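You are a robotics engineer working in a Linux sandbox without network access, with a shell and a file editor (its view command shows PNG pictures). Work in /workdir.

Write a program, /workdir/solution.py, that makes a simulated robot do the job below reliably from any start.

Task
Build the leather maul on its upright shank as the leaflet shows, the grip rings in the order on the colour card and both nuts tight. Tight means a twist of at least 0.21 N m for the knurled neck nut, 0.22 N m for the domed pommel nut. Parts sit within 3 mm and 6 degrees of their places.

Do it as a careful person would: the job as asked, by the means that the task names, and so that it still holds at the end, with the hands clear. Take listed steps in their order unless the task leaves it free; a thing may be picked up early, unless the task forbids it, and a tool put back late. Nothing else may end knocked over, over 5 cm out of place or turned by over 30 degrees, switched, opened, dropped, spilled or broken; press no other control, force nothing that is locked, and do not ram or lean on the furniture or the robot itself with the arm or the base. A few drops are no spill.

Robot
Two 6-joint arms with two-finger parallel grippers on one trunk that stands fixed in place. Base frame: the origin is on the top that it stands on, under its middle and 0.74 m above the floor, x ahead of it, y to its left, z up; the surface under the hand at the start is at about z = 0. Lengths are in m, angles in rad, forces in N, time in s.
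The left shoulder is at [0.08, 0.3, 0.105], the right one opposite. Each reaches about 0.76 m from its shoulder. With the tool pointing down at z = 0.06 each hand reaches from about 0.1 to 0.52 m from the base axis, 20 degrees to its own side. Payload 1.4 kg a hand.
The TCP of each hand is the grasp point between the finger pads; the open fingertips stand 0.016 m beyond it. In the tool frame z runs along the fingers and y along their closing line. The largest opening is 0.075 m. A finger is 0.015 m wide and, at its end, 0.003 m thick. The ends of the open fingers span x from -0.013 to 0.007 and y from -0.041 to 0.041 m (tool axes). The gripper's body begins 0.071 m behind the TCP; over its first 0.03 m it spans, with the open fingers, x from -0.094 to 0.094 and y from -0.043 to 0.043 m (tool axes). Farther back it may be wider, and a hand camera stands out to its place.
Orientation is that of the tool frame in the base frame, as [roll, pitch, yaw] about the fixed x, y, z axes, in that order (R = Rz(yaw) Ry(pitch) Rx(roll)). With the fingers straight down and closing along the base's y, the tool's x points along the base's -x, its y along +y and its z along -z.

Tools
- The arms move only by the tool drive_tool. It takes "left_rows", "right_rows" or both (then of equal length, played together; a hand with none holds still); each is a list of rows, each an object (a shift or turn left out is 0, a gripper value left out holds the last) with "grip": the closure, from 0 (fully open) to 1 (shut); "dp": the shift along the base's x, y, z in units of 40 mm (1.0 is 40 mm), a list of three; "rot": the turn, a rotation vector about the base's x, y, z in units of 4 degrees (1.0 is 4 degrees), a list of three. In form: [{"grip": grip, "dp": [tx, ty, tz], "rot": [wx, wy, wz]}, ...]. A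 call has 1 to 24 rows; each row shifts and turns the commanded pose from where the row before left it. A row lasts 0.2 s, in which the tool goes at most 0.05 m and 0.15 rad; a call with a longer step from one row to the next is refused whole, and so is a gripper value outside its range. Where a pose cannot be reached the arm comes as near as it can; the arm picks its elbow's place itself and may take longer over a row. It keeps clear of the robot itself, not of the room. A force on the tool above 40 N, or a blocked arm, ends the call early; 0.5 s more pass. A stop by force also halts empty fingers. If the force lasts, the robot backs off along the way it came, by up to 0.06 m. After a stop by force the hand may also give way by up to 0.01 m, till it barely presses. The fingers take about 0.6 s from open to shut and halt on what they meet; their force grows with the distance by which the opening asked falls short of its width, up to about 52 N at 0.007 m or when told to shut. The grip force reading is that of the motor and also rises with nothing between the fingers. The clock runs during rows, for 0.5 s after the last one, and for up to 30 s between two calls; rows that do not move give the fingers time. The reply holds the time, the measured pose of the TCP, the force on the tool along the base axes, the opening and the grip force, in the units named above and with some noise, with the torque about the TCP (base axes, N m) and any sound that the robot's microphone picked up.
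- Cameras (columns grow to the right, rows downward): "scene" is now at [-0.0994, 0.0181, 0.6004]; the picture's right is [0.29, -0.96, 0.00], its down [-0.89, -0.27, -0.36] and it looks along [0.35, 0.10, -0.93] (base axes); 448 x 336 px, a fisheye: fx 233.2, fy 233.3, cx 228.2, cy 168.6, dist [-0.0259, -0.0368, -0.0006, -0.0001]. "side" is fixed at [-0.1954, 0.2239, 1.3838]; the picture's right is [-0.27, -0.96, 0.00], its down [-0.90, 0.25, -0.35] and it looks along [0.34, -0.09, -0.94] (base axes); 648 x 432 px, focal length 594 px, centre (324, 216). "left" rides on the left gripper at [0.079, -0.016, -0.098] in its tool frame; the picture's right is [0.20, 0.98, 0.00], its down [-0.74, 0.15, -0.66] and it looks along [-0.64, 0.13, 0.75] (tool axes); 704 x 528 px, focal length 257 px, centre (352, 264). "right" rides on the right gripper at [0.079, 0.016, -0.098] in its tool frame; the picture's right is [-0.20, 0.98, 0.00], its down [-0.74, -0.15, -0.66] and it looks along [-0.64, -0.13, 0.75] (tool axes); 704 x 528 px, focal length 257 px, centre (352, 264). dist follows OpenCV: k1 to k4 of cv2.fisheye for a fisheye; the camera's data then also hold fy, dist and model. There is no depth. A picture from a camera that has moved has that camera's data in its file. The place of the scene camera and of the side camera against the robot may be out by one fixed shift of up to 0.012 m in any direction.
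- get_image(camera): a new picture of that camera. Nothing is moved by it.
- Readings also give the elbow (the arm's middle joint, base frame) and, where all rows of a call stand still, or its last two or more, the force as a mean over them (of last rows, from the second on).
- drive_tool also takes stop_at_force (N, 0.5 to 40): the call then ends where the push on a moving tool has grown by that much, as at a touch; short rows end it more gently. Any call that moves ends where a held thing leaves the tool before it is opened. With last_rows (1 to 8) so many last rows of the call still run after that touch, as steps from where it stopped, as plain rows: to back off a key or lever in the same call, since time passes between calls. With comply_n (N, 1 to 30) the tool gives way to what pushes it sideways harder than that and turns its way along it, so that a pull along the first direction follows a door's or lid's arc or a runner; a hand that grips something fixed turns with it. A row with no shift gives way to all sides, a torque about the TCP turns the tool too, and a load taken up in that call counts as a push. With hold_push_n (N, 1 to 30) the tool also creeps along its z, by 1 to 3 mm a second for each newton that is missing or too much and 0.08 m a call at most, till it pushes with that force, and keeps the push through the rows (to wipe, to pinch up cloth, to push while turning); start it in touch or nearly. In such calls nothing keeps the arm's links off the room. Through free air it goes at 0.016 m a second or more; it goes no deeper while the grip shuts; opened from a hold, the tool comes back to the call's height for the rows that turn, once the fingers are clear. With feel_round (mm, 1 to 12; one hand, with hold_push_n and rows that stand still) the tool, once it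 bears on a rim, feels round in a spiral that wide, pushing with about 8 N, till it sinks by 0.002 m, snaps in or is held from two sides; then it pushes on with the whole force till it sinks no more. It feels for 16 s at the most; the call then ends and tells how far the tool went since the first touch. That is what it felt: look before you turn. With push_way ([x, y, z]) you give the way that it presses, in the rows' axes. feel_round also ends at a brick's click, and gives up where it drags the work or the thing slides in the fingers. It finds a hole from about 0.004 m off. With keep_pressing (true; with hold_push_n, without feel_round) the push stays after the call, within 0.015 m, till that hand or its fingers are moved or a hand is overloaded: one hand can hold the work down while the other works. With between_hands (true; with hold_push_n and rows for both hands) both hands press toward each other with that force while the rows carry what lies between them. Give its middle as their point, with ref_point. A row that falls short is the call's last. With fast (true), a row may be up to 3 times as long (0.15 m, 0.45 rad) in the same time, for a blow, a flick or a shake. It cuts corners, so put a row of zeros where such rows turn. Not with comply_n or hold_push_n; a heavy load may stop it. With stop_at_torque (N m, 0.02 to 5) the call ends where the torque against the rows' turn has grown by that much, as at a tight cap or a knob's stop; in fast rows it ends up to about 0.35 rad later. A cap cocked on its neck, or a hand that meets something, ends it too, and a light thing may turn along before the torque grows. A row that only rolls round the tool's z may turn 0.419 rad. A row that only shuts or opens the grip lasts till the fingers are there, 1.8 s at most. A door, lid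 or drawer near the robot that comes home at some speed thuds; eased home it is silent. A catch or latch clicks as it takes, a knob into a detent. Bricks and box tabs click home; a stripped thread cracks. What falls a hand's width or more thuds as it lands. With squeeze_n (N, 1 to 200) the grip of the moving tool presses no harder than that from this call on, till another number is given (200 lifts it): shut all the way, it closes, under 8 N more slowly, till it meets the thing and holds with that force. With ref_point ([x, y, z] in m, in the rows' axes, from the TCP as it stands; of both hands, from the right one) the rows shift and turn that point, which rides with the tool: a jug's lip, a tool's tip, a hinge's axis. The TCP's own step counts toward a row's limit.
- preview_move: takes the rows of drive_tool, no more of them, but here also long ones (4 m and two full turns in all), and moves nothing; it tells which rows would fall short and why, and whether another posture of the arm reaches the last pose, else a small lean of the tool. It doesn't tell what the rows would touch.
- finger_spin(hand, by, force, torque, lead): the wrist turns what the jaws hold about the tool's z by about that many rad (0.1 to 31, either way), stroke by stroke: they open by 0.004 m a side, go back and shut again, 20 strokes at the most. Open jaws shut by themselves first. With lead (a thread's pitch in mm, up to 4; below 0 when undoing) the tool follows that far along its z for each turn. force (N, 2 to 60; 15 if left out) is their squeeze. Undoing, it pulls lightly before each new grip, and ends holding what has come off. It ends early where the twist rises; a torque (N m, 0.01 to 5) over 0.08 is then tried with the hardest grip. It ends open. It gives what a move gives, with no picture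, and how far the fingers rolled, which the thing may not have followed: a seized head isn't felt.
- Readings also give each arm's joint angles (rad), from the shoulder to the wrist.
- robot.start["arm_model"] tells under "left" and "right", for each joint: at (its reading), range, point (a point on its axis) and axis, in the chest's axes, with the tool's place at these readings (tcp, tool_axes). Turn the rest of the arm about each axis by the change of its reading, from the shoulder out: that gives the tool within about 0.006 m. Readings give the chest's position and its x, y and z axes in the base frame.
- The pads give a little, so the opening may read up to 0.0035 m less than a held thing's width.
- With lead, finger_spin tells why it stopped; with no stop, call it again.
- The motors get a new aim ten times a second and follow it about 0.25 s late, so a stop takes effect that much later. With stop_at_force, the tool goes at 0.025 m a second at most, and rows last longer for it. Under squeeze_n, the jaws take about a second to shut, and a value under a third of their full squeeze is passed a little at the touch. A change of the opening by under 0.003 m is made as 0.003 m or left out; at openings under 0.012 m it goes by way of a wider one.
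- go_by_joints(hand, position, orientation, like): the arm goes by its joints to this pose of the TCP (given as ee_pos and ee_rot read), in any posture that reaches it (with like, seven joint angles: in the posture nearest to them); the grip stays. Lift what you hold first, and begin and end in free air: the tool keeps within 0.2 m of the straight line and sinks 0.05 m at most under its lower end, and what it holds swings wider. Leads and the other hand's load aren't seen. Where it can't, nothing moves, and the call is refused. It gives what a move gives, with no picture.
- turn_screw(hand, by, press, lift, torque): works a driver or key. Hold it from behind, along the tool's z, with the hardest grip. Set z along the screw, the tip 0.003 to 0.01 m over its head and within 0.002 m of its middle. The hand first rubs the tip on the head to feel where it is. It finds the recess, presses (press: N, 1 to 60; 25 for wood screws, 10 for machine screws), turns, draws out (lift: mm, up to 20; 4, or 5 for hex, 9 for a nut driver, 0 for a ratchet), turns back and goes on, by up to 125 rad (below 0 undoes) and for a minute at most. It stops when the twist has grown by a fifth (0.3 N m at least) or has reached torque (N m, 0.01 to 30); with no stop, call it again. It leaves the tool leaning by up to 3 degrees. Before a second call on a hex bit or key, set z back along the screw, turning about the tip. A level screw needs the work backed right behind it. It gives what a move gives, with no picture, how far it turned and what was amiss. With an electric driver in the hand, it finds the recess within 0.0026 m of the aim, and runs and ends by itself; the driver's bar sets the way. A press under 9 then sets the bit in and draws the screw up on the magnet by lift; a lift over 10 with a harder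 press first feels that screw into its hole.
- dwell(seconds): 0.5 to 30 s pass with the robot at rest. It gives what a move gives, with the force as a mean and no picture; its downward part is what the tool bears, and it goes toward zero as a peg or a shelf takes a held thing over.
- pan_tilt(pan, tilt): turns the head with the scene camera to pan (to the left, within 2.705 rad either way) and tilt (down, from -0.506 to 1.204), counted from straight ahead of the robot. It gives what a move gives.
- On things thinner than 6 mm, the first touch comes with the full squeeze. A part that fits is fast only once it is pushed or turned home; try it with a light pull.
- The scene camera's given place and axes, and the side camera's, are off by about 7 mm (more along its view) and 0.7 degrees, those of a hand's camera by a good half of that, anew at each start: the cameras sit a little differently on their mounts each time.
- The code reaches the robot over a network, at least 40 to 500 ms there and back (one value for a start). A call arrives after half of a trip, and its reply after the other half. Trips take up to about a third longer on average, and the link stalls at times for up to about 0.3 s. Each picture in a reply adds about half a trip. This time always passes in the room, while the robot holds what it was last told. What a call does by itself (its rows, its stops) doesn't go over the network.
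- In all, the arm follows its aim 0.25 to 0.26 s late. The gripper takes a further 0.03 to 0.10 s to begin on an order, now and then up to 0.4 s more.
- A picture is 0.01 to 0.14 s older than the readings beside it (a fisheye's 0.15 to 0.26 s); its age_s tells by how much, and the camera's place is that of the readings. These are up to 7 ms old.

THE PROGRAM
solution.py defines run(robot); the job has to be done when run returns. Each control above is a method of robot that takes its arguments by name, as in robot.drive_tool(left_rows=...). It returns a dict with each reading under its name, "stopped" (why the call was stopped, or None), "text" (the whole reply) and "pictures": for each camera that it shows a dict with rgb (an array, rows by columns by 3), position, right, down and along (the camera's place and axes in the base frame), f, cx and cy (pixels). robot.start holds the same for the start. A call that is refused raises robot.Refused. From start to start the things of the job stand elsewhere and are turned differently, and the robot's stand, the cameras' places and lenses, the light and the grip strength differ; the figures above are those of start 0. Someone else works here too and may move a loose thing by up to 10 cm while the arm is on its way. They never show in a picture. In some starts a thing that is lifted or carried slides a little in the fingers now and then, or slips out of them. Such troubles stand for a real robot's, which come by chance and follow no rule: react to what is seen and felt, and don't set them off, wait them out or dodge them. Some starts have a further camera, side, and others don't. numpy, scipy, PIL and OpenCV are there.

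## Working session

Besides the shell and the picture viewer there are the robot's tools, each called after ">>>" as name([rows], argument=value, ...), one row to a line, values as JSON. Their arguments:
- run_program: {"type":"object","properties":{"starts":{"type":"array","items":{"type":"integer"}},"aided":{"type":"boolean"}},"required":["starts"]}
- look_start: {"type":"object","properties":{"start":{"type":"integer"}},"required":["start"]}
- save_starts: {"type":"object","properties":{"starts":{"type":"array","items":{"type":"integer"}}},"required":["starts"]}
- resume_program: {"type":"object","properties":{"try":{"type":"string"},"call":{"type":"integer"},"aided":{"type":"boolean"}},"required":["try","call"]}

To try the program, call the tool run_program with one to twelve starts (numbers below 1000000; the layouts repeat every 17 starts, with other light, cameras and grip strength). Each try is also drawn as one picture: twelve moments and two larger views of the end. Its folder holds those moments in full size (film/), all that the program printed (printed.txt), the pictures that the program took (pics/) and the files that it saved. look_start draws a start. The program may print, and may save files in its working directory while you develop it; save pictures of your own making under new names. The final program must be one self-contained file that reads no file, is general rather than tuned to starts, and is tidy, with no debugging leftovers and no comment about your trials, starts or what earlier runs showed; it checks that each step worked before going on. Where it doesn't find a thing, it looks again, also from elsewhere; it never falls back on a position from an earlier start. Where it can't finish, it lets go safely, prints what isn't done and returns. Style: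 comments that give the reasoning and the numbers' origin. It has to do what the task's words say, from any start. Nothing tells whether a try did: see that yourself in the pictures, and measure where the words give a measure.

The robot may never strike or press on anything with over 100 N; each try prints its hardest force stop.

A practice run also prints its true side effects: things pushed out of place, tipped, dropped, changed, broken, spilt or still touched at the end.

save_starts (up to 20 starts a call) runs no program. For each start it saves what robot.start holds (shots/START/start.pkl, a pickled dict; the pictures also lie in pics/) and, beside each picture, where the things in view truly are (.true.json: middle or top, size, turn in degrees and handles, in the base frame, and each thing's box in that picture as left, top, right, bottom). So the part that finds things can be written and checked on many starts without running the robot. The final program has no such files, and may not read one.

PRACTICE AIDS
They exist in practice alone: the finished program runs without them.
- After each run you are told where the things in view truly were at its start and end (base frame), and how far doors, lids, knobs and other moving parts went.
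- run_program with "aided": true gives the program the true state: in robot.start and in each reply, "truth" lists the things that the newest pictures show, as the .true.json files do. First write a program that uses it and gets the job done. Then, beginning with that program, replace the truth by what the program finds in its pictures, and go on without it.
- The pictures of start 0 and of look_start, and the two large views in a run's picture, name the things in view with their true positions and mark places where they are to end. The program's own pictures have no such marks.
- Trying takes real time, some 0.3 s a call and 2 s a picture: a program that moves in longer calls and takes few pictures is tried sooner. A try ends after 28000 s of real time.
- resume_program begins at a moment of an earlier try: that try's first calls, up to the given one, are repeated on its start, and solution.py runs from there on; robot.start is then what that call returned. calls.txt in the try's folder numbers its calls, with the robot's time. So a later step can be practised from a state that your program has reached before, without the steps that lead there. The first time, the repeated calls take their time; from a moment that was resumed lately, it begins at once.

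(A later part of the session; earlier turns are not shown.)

>>> run_program(starts=[210,211,212,213,214,215], aided=true)

```text
start 210: the program ran to its end; ended at 2154 s after 1192 calls; force stops 0; side effects: none; picture: runs/050_start210/film.png
truly, at the start (base frame, m): maul head middle [0.162, 0.064, 0.03], turned 75.0 degrees; wide brass washer middle [0.395, 0.264, 0.004], turned 158.0 degrees; leather grip ring middle [0.323, -0.263, 0.005], turned -38.0 degrees; leather grip ring middle [0.397, 0.137, 0.005], turned -122.0 degrees; leather grip ring middle [0.114, -0.009, 0.005], turned 37.0 degrees; leather grip ring middle [0.214, -0.024, 0.005], turned 87.0 degrees; leather grip ring middle [0.35, 0.344, 0.005], turned 14.0 degrees; leather grip ring middle [0.337, -0.329, 0.005], turned 51.0 degrees; leather grip ring middle [0.418, -0.055, 0.005], turned 92.0 degrees; leather grip ring middle [0.327, -0.173, 0.005], turned -138.0 degrees; leather grip ring middle [0.318, 0.139, 0.005], turned 140.0 degrees; small brass washer middle [0.233, -0.269, 0.004], turned 4.0 degrees; knurled neck nut middle [0.248, -0.081, 0.007], turned -115.0 degrees; domed pommel nut middle [0.06, -0.112, 0.011], turned -163.0 degrees; colour card middle [0.516, 0.211, 0.068], turned -87.0 degrees; leaflet middle [0.599, -0.24, 0.133], turned -90.0 degrees
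truly, at the end (base frame, m): maul head middle [0.33, 0.01, 0.05], turned 48.0 degrees; wide brass washer middle [0.331, 0.01, 0.084], turned 175.0 degrees; leather grip ring middle [0.33, 0.011, 0.137], turned 1.0 degrees; leather grip ring middle [0.33, 0.01, 0.117], turned -147.0 degrees; leather grip ring middle [0.33, 0.01, 0.127], turned -46.0 degrees; leather grip ring middle [0.33, 0.01, 0.107], turned 102.0 degrees; leather grip ring middle [0.33, 0.01, 0.147], turned -39.0 degrees; leather grip ring middle [0.33, 0.01, 0.157], turned 103.0 degrees; leather grip ring middle [0.33, 0.01, 0.167], turned 128.0 degrees; leather grip ring middle [0.33, 0.01, 0.177], turned -128.0 degrees; leather grip ring middle [0.33, 0.01, 0.187], turned 121.0 degrees; small brass washer middle [0.33, 0.01, 0.195], turned 56.0 degrees; knurled neck nut middle [0.33, 0.01, 0.095], turned -100.0 degrees; domed pommel nut middle [0.33, 0.01, 0.21], turned -177.0 degrees; colour card middle [0.516, 0.211, 0.068], turned -87.0 degrees; maul shank middle [0.33, 0.01, 0.11], turned -91.0 degrees
Trying again: the left arm was stopped (injected: the held thing left the tool).
Trying again: the fingers do not get down beside the wide washer.
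Trying again: the right arm was stopped (injected: the held thing left the tool).
Trying again: the right arm was stopped (injected: the held thing left the tool).
Trying again: the left arm was stopped (injected: the held thing left the tool).
Trying again: the left arm was stopped (injected: the held thing left the tool).
Trying again: the left arm was stopped (injected: the held thing left the tool).
Trying again: the fingers do not get down beside the ring.
Trying again: the ring does not go on the shank.
Trying again: the right arm was stopped (injected: the held thing left the tool).
Trying again: the left arm was stopped (injected: the held thing left the tool).
Trying again: the right arm was stopped (injected: the held thing left the tool).
Trying again: the right arm was stopped (injected: the held thing left the tool).
end [2154.4, 1192] 147 1107

start 211: the program ran to its end; ended at 4390 s after 1595 calls; force stops 0; side effects: none; picture: runs/050_start211/film.png
truly, at the start (base frame, m): maul head middle [0.464, 0.027, 0.03], turned 13.0 degrees; wide brass washer middle [0.158, 0.102, 0.004], turned -156.0 degrees; leather grip ring middle [0.387, -0.152, 0.005], turned -38.0 degrees; leather grip ring middle [0.312, 0.249, 0.005], turned -111.0 degrees; leather grip ring middle [0.396, -0.26, 0.005], turned -89.0 degrees; leather grip ring middle [0.539, 0.009, 0.005], turned -180.0 degrees; leather grip ring middle [0.349, 0.362, 0.005], turned 84.0 degrees; leather grip ring middle [0.289, 0.192, 0.005], turned -26.0 degrees; leather grip ring middle [0.379, -0.074, 0.005], turned 47.0 degrees; leather grip ring middle [0.189, -0.16, 0.005], turned 89.0 degrees; leather grip ring middle [0.235, -0.038, 0.005], turned 5.0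 degrees; small brass washer middle [0.226, 0.093, 0.004], turned -123.0 degrees; knurled neck nut middle [0.23, -0.289, 0.007], turned -180.0 degrees; domed pommel nut middle [0.116, -0.04, 0.011], turned -104.0 degrees; leaflet middle [0.58, -0.269, 0.133], turned -93.0 degrees; colour card middle [0.61, 0.246, 0.068], turned -87.0 degrees
truly, at the end (base frame, m): maul head middle [0.722, 0.209, 0.025], turned 0.0 degrees; wide brass washer middle [0.158, 0.102, 0.004], turned -156.0 degrees; leather grip ring middle [0.387, -0.152, 0.005], turned -38.0 degrees; leather grip ring middle [0.312, 0.249, 0.005], turned -111.0 degrees; leather grip ring middle [0.396, -0.26, 0.005], turned -89.0 degrees; leather grip ring middle [0.539, 0.009, 0.005], turned -180.0 degrees; leather grip ring middle [0.349, 0.362, 0.005], turned 84.0 degrees; leather grip ring middle [0.289, 0.192, 0.005], turned -26.0 degrees; leather grip ring middle [0.379, -0.074, 0.005], turned 47.0 degrees; leather grip ring middle [0.189, -0.16, 0.005], turned 89.0 degrees; leather grip ring middle [0.235, -0.038, 0.005], turned 5.0 degrees; small brass washer middle [0.226, 0.093, 0.004], turned -123.0 degrees; knurled neck nut middle [0.23, -0.289, 0.007], turned -180.0 degrees; domed pommel nut middle [0.116, -0.04, 0.011], turned -104.0 degrees; leaflet middle [0.58, -0.269, 0.133], turned -93.0 degrees; maul shank middle [0.33, 0.01, 0.11], turned -90.0 degrees
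Trying again: the left arm was stopped (injected: the held thing left the tool).
Trying again: the left arm was stopped (injected: the held thing left the tool).
Trying again: the head is not on the shank.
Trying again: the left arm was stopped (something was in the way).
Trying again: the head is nowhere to be seen.
Trying again: the head is not on the shank.
Trying again: the head is nowhere to be seen.
Trying again: the head is not on the shank.
Trying again: the head is nowhere to be seen.
Trying again: the head is not on the shank.
Trying again: the head is nowhere to be seen.
Trying again: the head is not on the shank.
Trying again: the head is nowhere to be seen.
Trying again: the head is not on the shank.
Trying again: the head is nowhere to be seen.
Trying again: the head is not on the shank.
Trying again: the head is nowhere to be seen.
Trying again: the head is not on the shank.
Stopped: the head could not be put on. Not done: head, wide washer, neck nut, ring, ring, ring, ring, ring, ring, ring, ring, ring, small washer, pommel nut.
end [4389.5, 1595] 416 1502

start 212: the program ran to its end; ended at 2347 s after 1149 calls; force stops 0; side effects: none; picture: runs/050_start212/film.png
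truly, at the start (base frame, m): maul head middle [0.347, 0.121, 0.03], turned 58.0 degrees; wide brass washer middle [0.083, -0.099, 0.004], turned 16.0 degrees; leather grip ring middle [0.115, -0.471, 0.005], turned -175.0 degrees; leather grip ring middle [0.203, -0.077, 0.005], turned -100.0 degrees; leather grip ring middle [0.398, -0.526, 0.005], turned -161.0 degrees; leather grip ring middle [0.22, -0.163, 0.005], turned 14.0 degrees; leather grip ring middle [0.458, -0.116, 0.005], turned 98.0 degrees; leather grip ring middle [0.272, -0.322, 0.005], turned 104.0 degrees; leather grip ring middle [0.295, -0.018, 0.005], turned -15.0 degrees; leather grip ring middle [0.343, -0.297, 0.005], turned -129.0 degrees; leather grip ring middle [0.539, -0.137, 0.005], turned 167.0 degrees; small brass washer middle [0.308, -0.521, 0.004], turned -162.0 degrees; knurled neck nut middle [0.456, -0.205, 0.007], turned -53.0 degrees; domed pommel nut middle [0.392, -0.387, 0.011], turned 69.0 degrees; maul shank middle [0.33, -0.19, 0.11], turned -90.0 degrees; colour card middle [0.472, 0.081, 0.068], turned -78.0 degrees
truly, at the end (base frame, m): maul head middle [0.329, -0.19, 0.05], turned 35.0 degrees; wide brass washer middle [0.33, -0.189, 0.084], turned -11.0 degrees; leather grip ring middle [0.33, -0.19, 0.157], turned -157.0 degrees; leather grip ring middle [0.329, -0.19, 0.177], turned -149.0 degrees; leather grip ring middle [0.329, -0.19, 0.167], turned -93.0 degrees; leather grip ring middle [0.33, -0.19, 0.137], turned 95.0 degrees; leather grip ring middle [0.33, -0.19, 0.147], turned 121.0 degrees; leather grip ring middle [0.33, -0.19, 0.107], turned 150.0 degrees; leather grip ring middle [0.33, -0.19, 0.127], turned -44.0 degrees; leather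 grip ring middle [0.329, -0.19, 0.117], turned -145.0 degrees; leather grip ring middle [0.329, -0.19, 0.187], turned 68.0 degrees; small brass washer middle [0.329, -0.19, 0.195], turned -103.0 degrees; knurled neck nut middle [0.33, -0.19, 0.095], turned -87.0 degrees; domed pommel nut middle [0.33, -0.19, 0.21], turned 74.0 degrees; maul shank middle [0.33, -0.19, 0.11], turned -91.0 degrees
Trying again: the right arm was stopped (injected: the held thing left the tool).
Trying again: the right arm was stopped (injected: the held thing left the tool).
Trying again: the right arm was stopped (injected: the held thing left the tool).
Trying again: the right arm was stopped (injected: the held thing left the tool).
Trying again: the right arm was stopped (injected: the held thing left the tool).
Trying again: the right arm was stopped (injected: the held thing left the tool).
Trying again: the right arm was stopped (injected: the held thing left the tool).
Trying again: the right arm was stopped (injected: the held thing left the tool).
Trying again: the right arm was stopped (injected: the held thing left the tool).
Trying again: the right arm was stopped (injected: the held thing left the tool).
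end [2346.5, 1149] 141 1201

start 213: the program ran to its end; ended at 8496 s after 3877 calls; force stops 0; side effects: maul ring on the floor; picture: runs/050_start213/film.png
truly, at the start (base frame, m): maul head middle [0.387, -0.168, 0.03], turned -8.0 degrees; wide brass washer middle [0.226, 0.26, 0.004], turned -120.0 degrees; leather grip ring middle [0.448, -0.382, 0.005], turned 78.0 degrees; leather grip ring middle [0.446, 0.135, 0.005], turned 10.0 degrees; leather grip ring middle [0.407, 0.017, 0.005], turned 156.0 degrees; leather grip ring middle [0.41, -0.065, 0.005], turned -147.0 degrees; leather grip ring middle [0.368, 0.195, 0.005], turned 118.0 degrees; leather grip ring middle [0.456, -0.247, 0.005], turned 153.0 degrees; leather grip ring middle [0.135, 0.007, 0.005], turned 22.0 degrees; leather grip ring middle [0.27, -0.125, 0.005], turned 166.0 degrees; leather grip ring middle [0.235, 0.171, 0.005], turned 148.0 degrees; small brass washer middle [0.294, 0.119, 0.004], turned 20.0 degrees; knurled neck nut middle [0.368, -0.295, 0.007], turned 108.0 degrees; domed pommel nut middle [0.143, -0.079, 0.011], turned -36.0 degrees; colour card middle [0.482, 0.279, 0.068], turned -102.0 degrees; leaflet middle [0.599, -0.24, 0.133], turned -90.0 degrees
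truly, at the end (base frame, m): maul head middle [0.33, 0.01, 0.05], turned 6.0 degrees; wide brass washer middle [0.331, 0.01, 0.084], turned 164.0 degrees; leather grip ring middle [0.329, 0.01, 0.107], turned 139.0 degrees; leather grip ring middle [0.446, 0.135, 0.005], turned 10.0 degrees; leather grip ring middle [0.331, 0.01, 0.127], turned 96.0 degrees; leather grip ring middle [0.33, 0.01, 0.157], turned 151.0 degrees; leather grip ring middle [0.33, 0.01, 0.147], turned 90.0 degrees; leather grip ring middle [0.33, 0.01, 0.137], turned 58.0 degrees; leather grip ring middle [-0.227, 0.556, -0.724], turned 32.0 degrees; leather grip ring middle [0.33, 0.01, 0.117], turned -176.0 degrees; leather grip ring middle [0.235, 0.171, 0.005], turned 148.0 degrees; small brass washer middle [0.207, 0.089, 0.004], turned 56.0 degrees; knurled neck nut middle [0.33, 0.01, 0.095], turned 81.0 degrees; domed pommel nut middle [0.143, -0.079, 0.011], turned -36.0 degrees; colour card middle [0.482, 0.279, 0.068], turned -102.0 degrees; maul shank middle [0.33, 0.01, 0.11], turned -91.0 degrees
Trying again: the right arm was stopped (injected: the held thing left the tool).
Trying again: the left arm was stopped (injected: the held thing left the tool).
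Trying again: the left arm was stopped (injected: the held thing left the tool).
Trying again: the right arm was stopped (stopped in row 5 (right hand): the held thing left the tool; the commanded pose is now the measured one).
Trying again: the right arm was stopped (injected: the held thing left the tool).
Trying again: the neck nut is not on the shank.
Trying again: the fingers did not close on the neck nut.
Trying again: the left arm was stopped (injected: the held thing left the tool).
Trying again: the left arm was stopped (injected: the held thing left the tool).
Trying again: the ring is not on the shank.
Trying again: the left arm was stopped (injected: the held thing left the tool).
Trying again: the right arm was stopped (injected: the held thing left the tool).
Trying again: the left arm was stopped (injected: the held thing left the tool).
Trying again: the ring is not on the shank.
Trying again: the ring is nowhere to be seen.
Trying again: the ring is not on the shank.
Trying again: the ring is nowhere to be seen.
Trying again: the ring is not on the shank.
Trying again: the ring is nowhere to be seen.
Trying again: the ring is not on the shank.
Trying again: the ring is nowhere to be seen.
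Trying again: the ring is not on the shank.
Trying again: the ring is nowhere to be seen.
Trying again: the ring is not on the shank.
Trying again: the ring is nowhere to be seen.
Trying again: the ring is not on the shank.
Trying again: the ring is nowhere to be seen.
Trying again: the ring is not on the shank.
Trying again: the ring is nowhere to be seen.
Trying again: the ring is not on the shank.
Trying again: the ring is nowhere to be seen.
Stopped: the ring could not be put on. Not done: ring, ring, ring, small washer, pommel nut.
end [8495.5, 3877] 960 3430

start 214: the program ran to its end; ended at 1850 s after 1045 calls; force stops 0; side effects: none; picture: runs/050_start214/film.png
truly, at the start (base frame, m): maul head middle [0.387, 0.275, 0.03], turned -87.0 degrees; wide brass washer middle [0.27, 0.169, 0.004], turned -90.0 degrees; leather grip ring middle [0.23, -0.092, 0.005], turned -176.0 degrees; leather grip ring middle [0.233, 0.089, 0.005], turned -10.0 degrees; leather grip ring middle [0.256, -0.031, 0.005], turned -129.0 degrees; leather grip ring middle [0.306, 0.363, 0.005], turned -43.0 degrees; leather grip ring middle [0.174, 0.084, 0.005], turned -129.0 degrees; leather grip ring middle [0.434, 0.086, 0.005], turned -39.0 degrees; leather grip ring middle [0.51, 0.27, 0.005], turned -70.0 degrees; leather grip ring middle [0.497, 0.117, 0.005], turned 120.0 degrees; leather grip ring middle [0.135, 0.205, 0.005], turned 90.0 degrees; small brass washer middle [0.403, -0.052, 0.004], turned -39.0 degrees; knurled neck nut middle [0.414, 0.145, 0.007], turned 173.0 degrees; domed pommel nut middle [0.132, -0.071, 0.011], turned -152.0 degrees; leaflet middle [0.573, -0.231, 0.133], turned -89.0 degrees; colour card middle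 [0.62, 0.218, 0.068], turned -103.0 degrees
truly, at the end (base frame, m): maul head middle [0.33, 0.06, 0.05], turned -124.0 degrees; wide brass washer middle [0.33, 0.06, 0.084], turned -56.0 degrees; leather grip ring middle [0.33, 0.06, 0.107], turned -151.0 degrees; leather grip ring middle [0.33, 0.059, 0.177], turned -10.0 degrees; leather grip ring middle [0.33, 0.06, 0.167], turned -133.0 degrees; leather grip ring middle [0.33, 0.06, 0.137], turned -128.0 degrees; leather grip ring middle [0.33, 0.06, 0.147], turned -138.0 degrees; leather grip ring middle [0.33, 0.06, 0.157], turned -80.0 degrees; leather grip ring middle [0.33, 0.06, 0.127], turned -110.0 degrees; leather grip ring middle [0.33, 0.059, 0.117], turned 102.0 degrees; leather grip ring middle [0.33, 0.06, 0.187], turned 10.0 degrees; small brass washer middle [0.33, 0.059, 0.195], turned -27.0 degrees; knurled neck nut middle [0.33, 0.06, 0.095], turned -151.0 degrees; domed pommel nut middle [0.33, 0.06, 0.21], turned -142.0 degrees; maul shank middle [0.33, 0.06, 0.11], turned -91.0 degrees; leaflet middle [0.573, -0.231, 0.133], turned -89.0 degrees
Trying again: the left arm was stopped (injected: the held thing left the tool).
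Trying again: the fingers did not close on the wide washer.
Trying again: the fingers did not close on the wide washer.
Trying again: the fingers did not close on the wide washer.
Trying again: the right arm was stopped on its way (injected: the held thing left the tool).
Trying again: the left arm was stopped (injected: the held thing left the tool).
Trying again: the neck nut is no longer where it was.
Trying again: the ring is no longer where it was.
Trying again: the left arm was stopped (injected: the held thing left the tool).
Trying again: the right arm was stopped (injected: the held thing left the tool).
Trying again: the left arm was stopped (injected: the held thing left the tool).
end [1849.5, 1045] 124 995

start 215: the program ran to its end; ended at 7262 s after 3508 calls; force stops 0; side effects: none; picture: runs/050_start215/film.png
truly, at the start (base frame, m): maul head middle [0.24, 0.085, 0.03], turned -54.0 degrees; wide brass washer middle [0.423, 0.137, 0.004], turned -96.0 degrees; leather grip ring middle [0.206, -0.326, 0.005], turned -14.0 degrees; leather grip ring middle [0.502, 0.216, 0.005], turned -112.0 degrees; leather grip ring middle [0.273, -0.178, 0.005], turned 121.0 degrees; leather grip ring middle [0.351, 0.281, 0.005], turned -110.0 degrees; leather grip ring middle [0.344, 0.349, 0.005], turned 68.0 degrees; leather grip ring middle [0.431, -0.168, 0.005], turned 67.0 degrees; leather grip ring middle [0.357, -0.163, 0.005], turned -98.0 degrees; leather grip ring middle [0.312, -0.241, 0.005], turned 131.0 degrees; leather grip ring middle [0.398, 0.204, 0.005], turned -157.0 degrees; small brass washer middle [0.398, -0.081, 0.004], turned 158.0 degrees; knurled neck nut middle [0.158, -0.26, 0.007], turned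 -112.0 degrees; domed pommel nut middle [0.423, 0.035, 0.011], turned -88.0 degrees; leaflet middle [0.594, -0.218, 0.133], turned -91.0 degrees; colour card middle [0.626, 0.14, 0.068], turned -98.0 degrees
truly, at the end (base frame, m): maul head middle [0.329, 0.01, 0.05], turned -77.0 degrees; wide brass washer middle [0.33, 0.011, 0.084], turned -179.0 degrees; leather grip ring middle [0.206, -0.326, 0.005], turned -14.0 degrees; leather grip ring middle [0.502, 0.216, 0.005], turned -112.0 degrees; leather grip ring middle [0.273, -0.178, 0.005], turned 121.0 degrees; leather grip ring middle [0.351, 0.281, 0.005], turned -110.0 degrees; leather grip ring middle [0.344, 0.349, 0.005], turned 68.0 degrees; leather grip ring middle [0.431, -0.168, 0.005], turned 67.0 degrees; leather grip ring middle [0.357, -0.163, 0.005], turned -98.0 degrees; leather grip ring middle [0.312, -0.241, 0.005], turned 131.0 degrees; leather grip ring middle [0.398, 0.204, 0.005], turned -157.0 degrees; small brass washer middle [0.398, -0.081, 0.004], turned 158.0 degrees; knurled neck nut middle [0.329, 0.01, 0.095], turned -26.0 degrees; domed pommel nut middle [0.423, 0.035, 0.011], turned -88.0 degrees; maul shank middle [0.33, 0.01, 0.11], turned -91.0 degrees
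Trying again: the left arm was stopped (stopped in row 4 (left hand): the held thing left the tool; the commanded pose is now the measured one).
Trying again: the right arm was stopped (injected: the held thing left the tool).
Trying again: the left arm was stopped (injected: the held thing left the tool).
Trying again: the right arm was stopped (injected: the held thing left the tool).
Trying again: the neck nut is not on the shank.
Trying again: the neck nut does not get tight.
Trying again: the neck nut does not get tight.
Trying again: the neck nut does not get tight.
Trying again: the neck nut does not get tight.
Trying again: the neck nut does not get tight.
Trying again: the neck nut does not get tight.
Trying again: the neck nut does not get tight.
Trying again: the neck nut does not get tight.
Trying again: the neck nut does not get tight.
Trying again: the neck nut does not get tight.
Trying again: the neck nut does not get tight.
Trying again: the neck nut does not get tight.
Trying again: the neck nut does not get tight.
Trying again: the neck nut does not get tight.
Stopped: the neck nut could not be put on. Not done: neck nut, ring, ring, ring, ring, ring, ring, ring, ring, ring, small washer, pommel nut.
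end [7262.3, 3508] 97 3385
```

```bash
cd /workdir/src; export OMP_NUM_THREADS=1; grep -n "TROUBLE\|INJECTED\|fallen\|relay\|topple\|take \|close in" ../runs/050_start215/notes.txt | cut -c1-130 | sed -n 1,32p; grep -n "stroke\|TRUE nut" ../runs/050_start215/notes.txt | cut -c1-190 | sed -n 1,70p | awk 'NR<=24 || NR>44'
```

```text
25:[146s #61] take head right 66 55 off [ 0.36 -0.16 -0.16] map [0.02 0.05]
42:[204s #98] close in left 55.0 [   7.1 -102.9]
53:[290s #135] take wide washer left -25 35 off [ 0.85 -0.04  1.9 ] map [-0.17 -0.62]
55:[293s #137] TROUBLE the left arm was stopped (stopped in row 4 (left hand): the held thing left the tool; the commanded pose is
61:[322s #149] take wide washer left -45 35 off [-0.31 -0.23  1.66] map [0.14 0.08]
80:[358s #172] relay [ 0.15 -0.26] [ 0.18 -0.24] [-22.68 -20.    19.55 -20.  ]
81:[371s #179] take neck nut right -23 -20 off [-0.25  0.03  1.03] map [0.38 0.  ]
85:[379s #183] INJECTED at [ 0.19 -0.24  0.06]
86:[379s #183] TROUBLE the right arm was stopped (injected: the held thing left the tool)
92:[422s #201] take neck nut left -135 40 off [-0.24 -0.44  2.83] map [0.04 0.06]
96:[431s #205] INJECTED at [ 0.21 -0.08  0.06]
97:[431s #205] TROUBLE the left arm was stopped (injected: the held thing left the tool)
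107:[498s #229] fallen 5 0.216 [0.28 0.04 0.02] [0.   0.42 0.91]
109:[517s #237] take neck nut right 19 30 off [0.05 0.5  1.02] map [ 0.04 -0.03]
114:[531s #243] INJECTED at [0.32 0.01 0.25]
115:[531s #243] TROUBLE the right arm was stopped (injected: the held thing left the tool)
118:[542s #248] close in left 55.0 [   7.03 -102.97]
124:[586s #264] close in right 55.0 [105.23  -4.77]
143:[652s #302] close in left 50.0 [   7.03 -102.97]
152:[724s #331] TROUBLE the neck nut is not on the shank
166:[809s #362] fallen 5 0.176 [ 0.37 -0.07  0.02] [0. 0. 1.]
172:[860s #377] fallen 5 0.178 [ 0.37 -0.07  0.02] [0. 0. 1.]
174:[875s #382] take neck nut left -76 35 off [-0.06 -0.87  2.13] map [-0.02  0.11]
195:[920s #411] close in left 55.0 [   7.23 -102.77]
258:[1348s #621] TROUBLE the neck nut does not get tight
261:[1362s #626] close in right 55.0 [105.28  -4.72]
325:[1803s #843] TROUBLE the neck nut does not get tight
328:[1817s #848] close in left 55.0 [   7.23 -102.77]
391:[2252s #1060] TROUBLE the neck nut does not get tight
394:[2262s #1064] close in right 55.0 [105.28  -4.72]
458:[2713s #1287] TROUBLE the neck nut does not get tight
461:[2727s #1292] close in left 55.0 [   7.23 -102.77]
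125:[608s #272] stroke 3 -22.1 10.5 [] [-0.2  0.5 -0.1] [0.74 0.38 0.25] 59.0
126:[608s #272]    TRUE nut [(0.007, 153.0, 180), (0.11, -90.0, 1)]
127:[612s #275] stroke 3 -22.1 10.5 [] [-0.4  0.   0.2] [ 0.7   0.28 -1.25] 58.4
128:[612s #275]    TRUE nut [(0.007, 153.0, 180), (0.11, -90.0, 1)]
129:[616s #278] stroke 3 -22.1 10.5 [] [1.1 0.4 0.3] [ 1.33 -0.25 -0.1 ] 59.1
130:[616s #278]    TRUE nut [(0.007, 153.0, 180), (0.11, -90.0, 0)]
131:[620s #281] stroke 3 -22.1 10.5 [] [0.9 0.2 0.7] [0.93 0.37 0.19] 59.3
132:[620s #281]    TRUE nut [(0.007, 153.0, 180), (0.11, -90.0, 0)]
133:[623s #284] stroke 3 -22.1 10.5 [] [-0.5  0.  -0.6] [ 0.03 -0.03 -0.  ] 58.4
134:[623s #284]    TRUE nut [(0.007, 153.0, 180), (0.11, -90.0, 1)]
135:[627s #287] stroke 3 -22.1 10.5 [] [ 0.8 -0.2  1.8] [0.62 0.35 0.78] 58.9
136:[627s #287]    TRUE nut [(0.007, 153.0, 180), (0.11, -90.0, 0)]
196:[940s #421] stroke 3 -1.3 31.3 [0.02, 0.02, 0.01] [-1.6  0.8  0.3] [ 0.37 -0.65  1.28] 59.0
197:[940s #421]    TRUE nut [(0.095, 89.0, 178), (0.11, -91.0, 0)]
198:[955s #428] stroke 3 -1.0 31.6 [0.04, 0.0, 0.02] [-2.8  0.5  0.3] [1.08 0.48 0.41] 59.4
199:[955s #428]    TRUE nut [(0.095, -21.0, 179), (0.11, -91.0, 0)]
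200:[968s #434] stroke 3 -1.3 31.3 [0.0, 0.02, 0.0] [-1.8  1.6  0.9] [ 0.24 -0.76  0.29] 59.1
201:[968s #434]    TRUE nut [(0.095, -131.0, 178), (0.11, -91.0, 0)]
202:[982s #441] stroke 3 -0.7 31.9 [-0.01, 0.05, 0.01] [-0.1  0.1  0.3] [ 0.38 -0.45  0.88] 58.9
203:[982s #441]    TRUE nut [(0.095, 119.0, 179), (0.11, -91.0, 0)]
204:[995s #447] stroke 3 -1.0 31.6 [0.0, -0.02, 0.01] [-0.6  0.5 -0.6] [ 1.16  0.36 -0.14] 59.4
205:[995s #447]    TRUE nut [(0.095, 8.0, 179), (0.11, -91.0, 0)]
206:[1008s #453] stroke 3 -0.7 31.9 [-0.02, 0.02, -0.03] [-3.5  1.4  0.1] [ 0.49 -0.55  1.15] 59.0
207:[1008s #453]    TRUE nut [(0.095, -102.0, 178), (0.11, -91.0, 0)]
228:[1162s #528] stroke 3 -1.0 31.6 [0.02, 0.0, -0.04] [-1.3  1.4 -0.5] [ 0.69 -0.45  0.91] 59.3
229:[1162s #528]    TRUE nut [(0.095, 129.0, 179), (0.11, -91.0, 0)]
230:[1176s #534] stroke 3 -1.3 31.3 [0.01, -0.01, 0.0] [-1.   1.1  0. ] [ 0.3  -0.04  0.8 ] 58.4
231:[1176s #534]    TRUE nut [(0.095, 20.0, 179), (0.11, -91.0, 0)]
232:[1188s #540] stroke 3 -1.3 31.3 [0.03, 0.04, 0.01] [-0.8  0.6  0.2] [ 0.29 -0.65  0.4 ] 59.0
233:[1188s #540]    TRUE nut [(0.095, -90.0, 179), (0.11, -91.0, 0)]
234:[1203s #547] stroke 3 -1.0 31.6 [0.02, 0.03, 0.01] [ 0.7 -0.2  0.5] [-0.57 -1.57  0.54] 59.2
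235:[1203s #547]    TRUE nut [(0.095, 159.0, 179), (0.11, -91.0, 0)]
236:[1218s #555] stroke 3 -1.0 31.6 [0.03, 0.02, 0.01] [-0.4 -0.6  0. ] [ 0.46 -0.76  0.81] 59.5
237:[1218s #555]    TRUE nut [(0.095, 49.0, 179), (0.11, -91.0, 0)]
238:[1232s #562] stroke 3 -0.7 31.9 [0.03, 0.0, 0.01] [-0.5 -0.4  0.2] [ 0.46 -0.55  1.05] 59.1
239:[1232s #562]    TRUE nut [(0.095, -61.0, 179), (0.11, -91.0, 0)]
240:[1246s #569] stroke 3 -1.0 31.6 [0.02, 0.01, 0.02] [0.4 0.1 1.1] [ 0.44 -1.26  0.92] 58.9
241:[1246s #569]    TRUE nut [(0.095, -172.0, 179), (0.11, -91.0, 0)]
242:[1260s #576] stroke 3 -0.7 31.9 [0.03, -0.03, 0.02] [-0.3 -0.2  0.5] [ 1.18 -0.24  1.18] 59.1
243:[1260s #576]    TRUE nut [(0.095, 78.0, 179), (0.11, -91.0, 0)]
244:[1274s #583] stroke 3 -1.0 31.6 [0.03, 0.03, 0.04] [1.  0.3 1.3] [ 0.91 -0.22  0.84] 58.9
245:[1274s #583]    TRUE nut [(0.095, -32.0, 179), (0.11, -91.0, 0)]
246:[1288s #590] stroke 3 -1.0 31.6 [0.04, 0.05, 0.02] [-0.5  0.5  1.4] [ 0.57 -0.34  0.82] 58.8
247:[1288s #590]    TRUE nut [(0.095, -142.0, 179), (0.11, -91.0, 0)]
248:[1302s #597] stroke 3 -1.3 31.3 [0.04, -0.01, 0.01] [-2.   2.2 -0.2] [0.62 0.57 0.33] 59.1
249:[1302s #597]    TRUE nut [(0.095, 109.0, 179), (0.11, -91.0, 0)]
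250:[1316s #603] stroke 3 -1.3 31.3 [0.0, 0.02, 0.03] [-1.4  1.2  0.1] [ 0.36 -0.85  1.  ] 59.3
251:[1316s #603]    TRUE nut [(0.095, -2.0, 179), (0.11, -91.0, 0)]
252:[1330s #610] stroke 3 -1.0 31.6 [0.04, 0.03, 0.02] [-1.1  1.5  0. ] [ 0.37 -0.95  0.76] 58.8
253:[1330s #610]    TRUE nut [(0.095, -112.0, 179), (0.11, -91.0, 0)]
```

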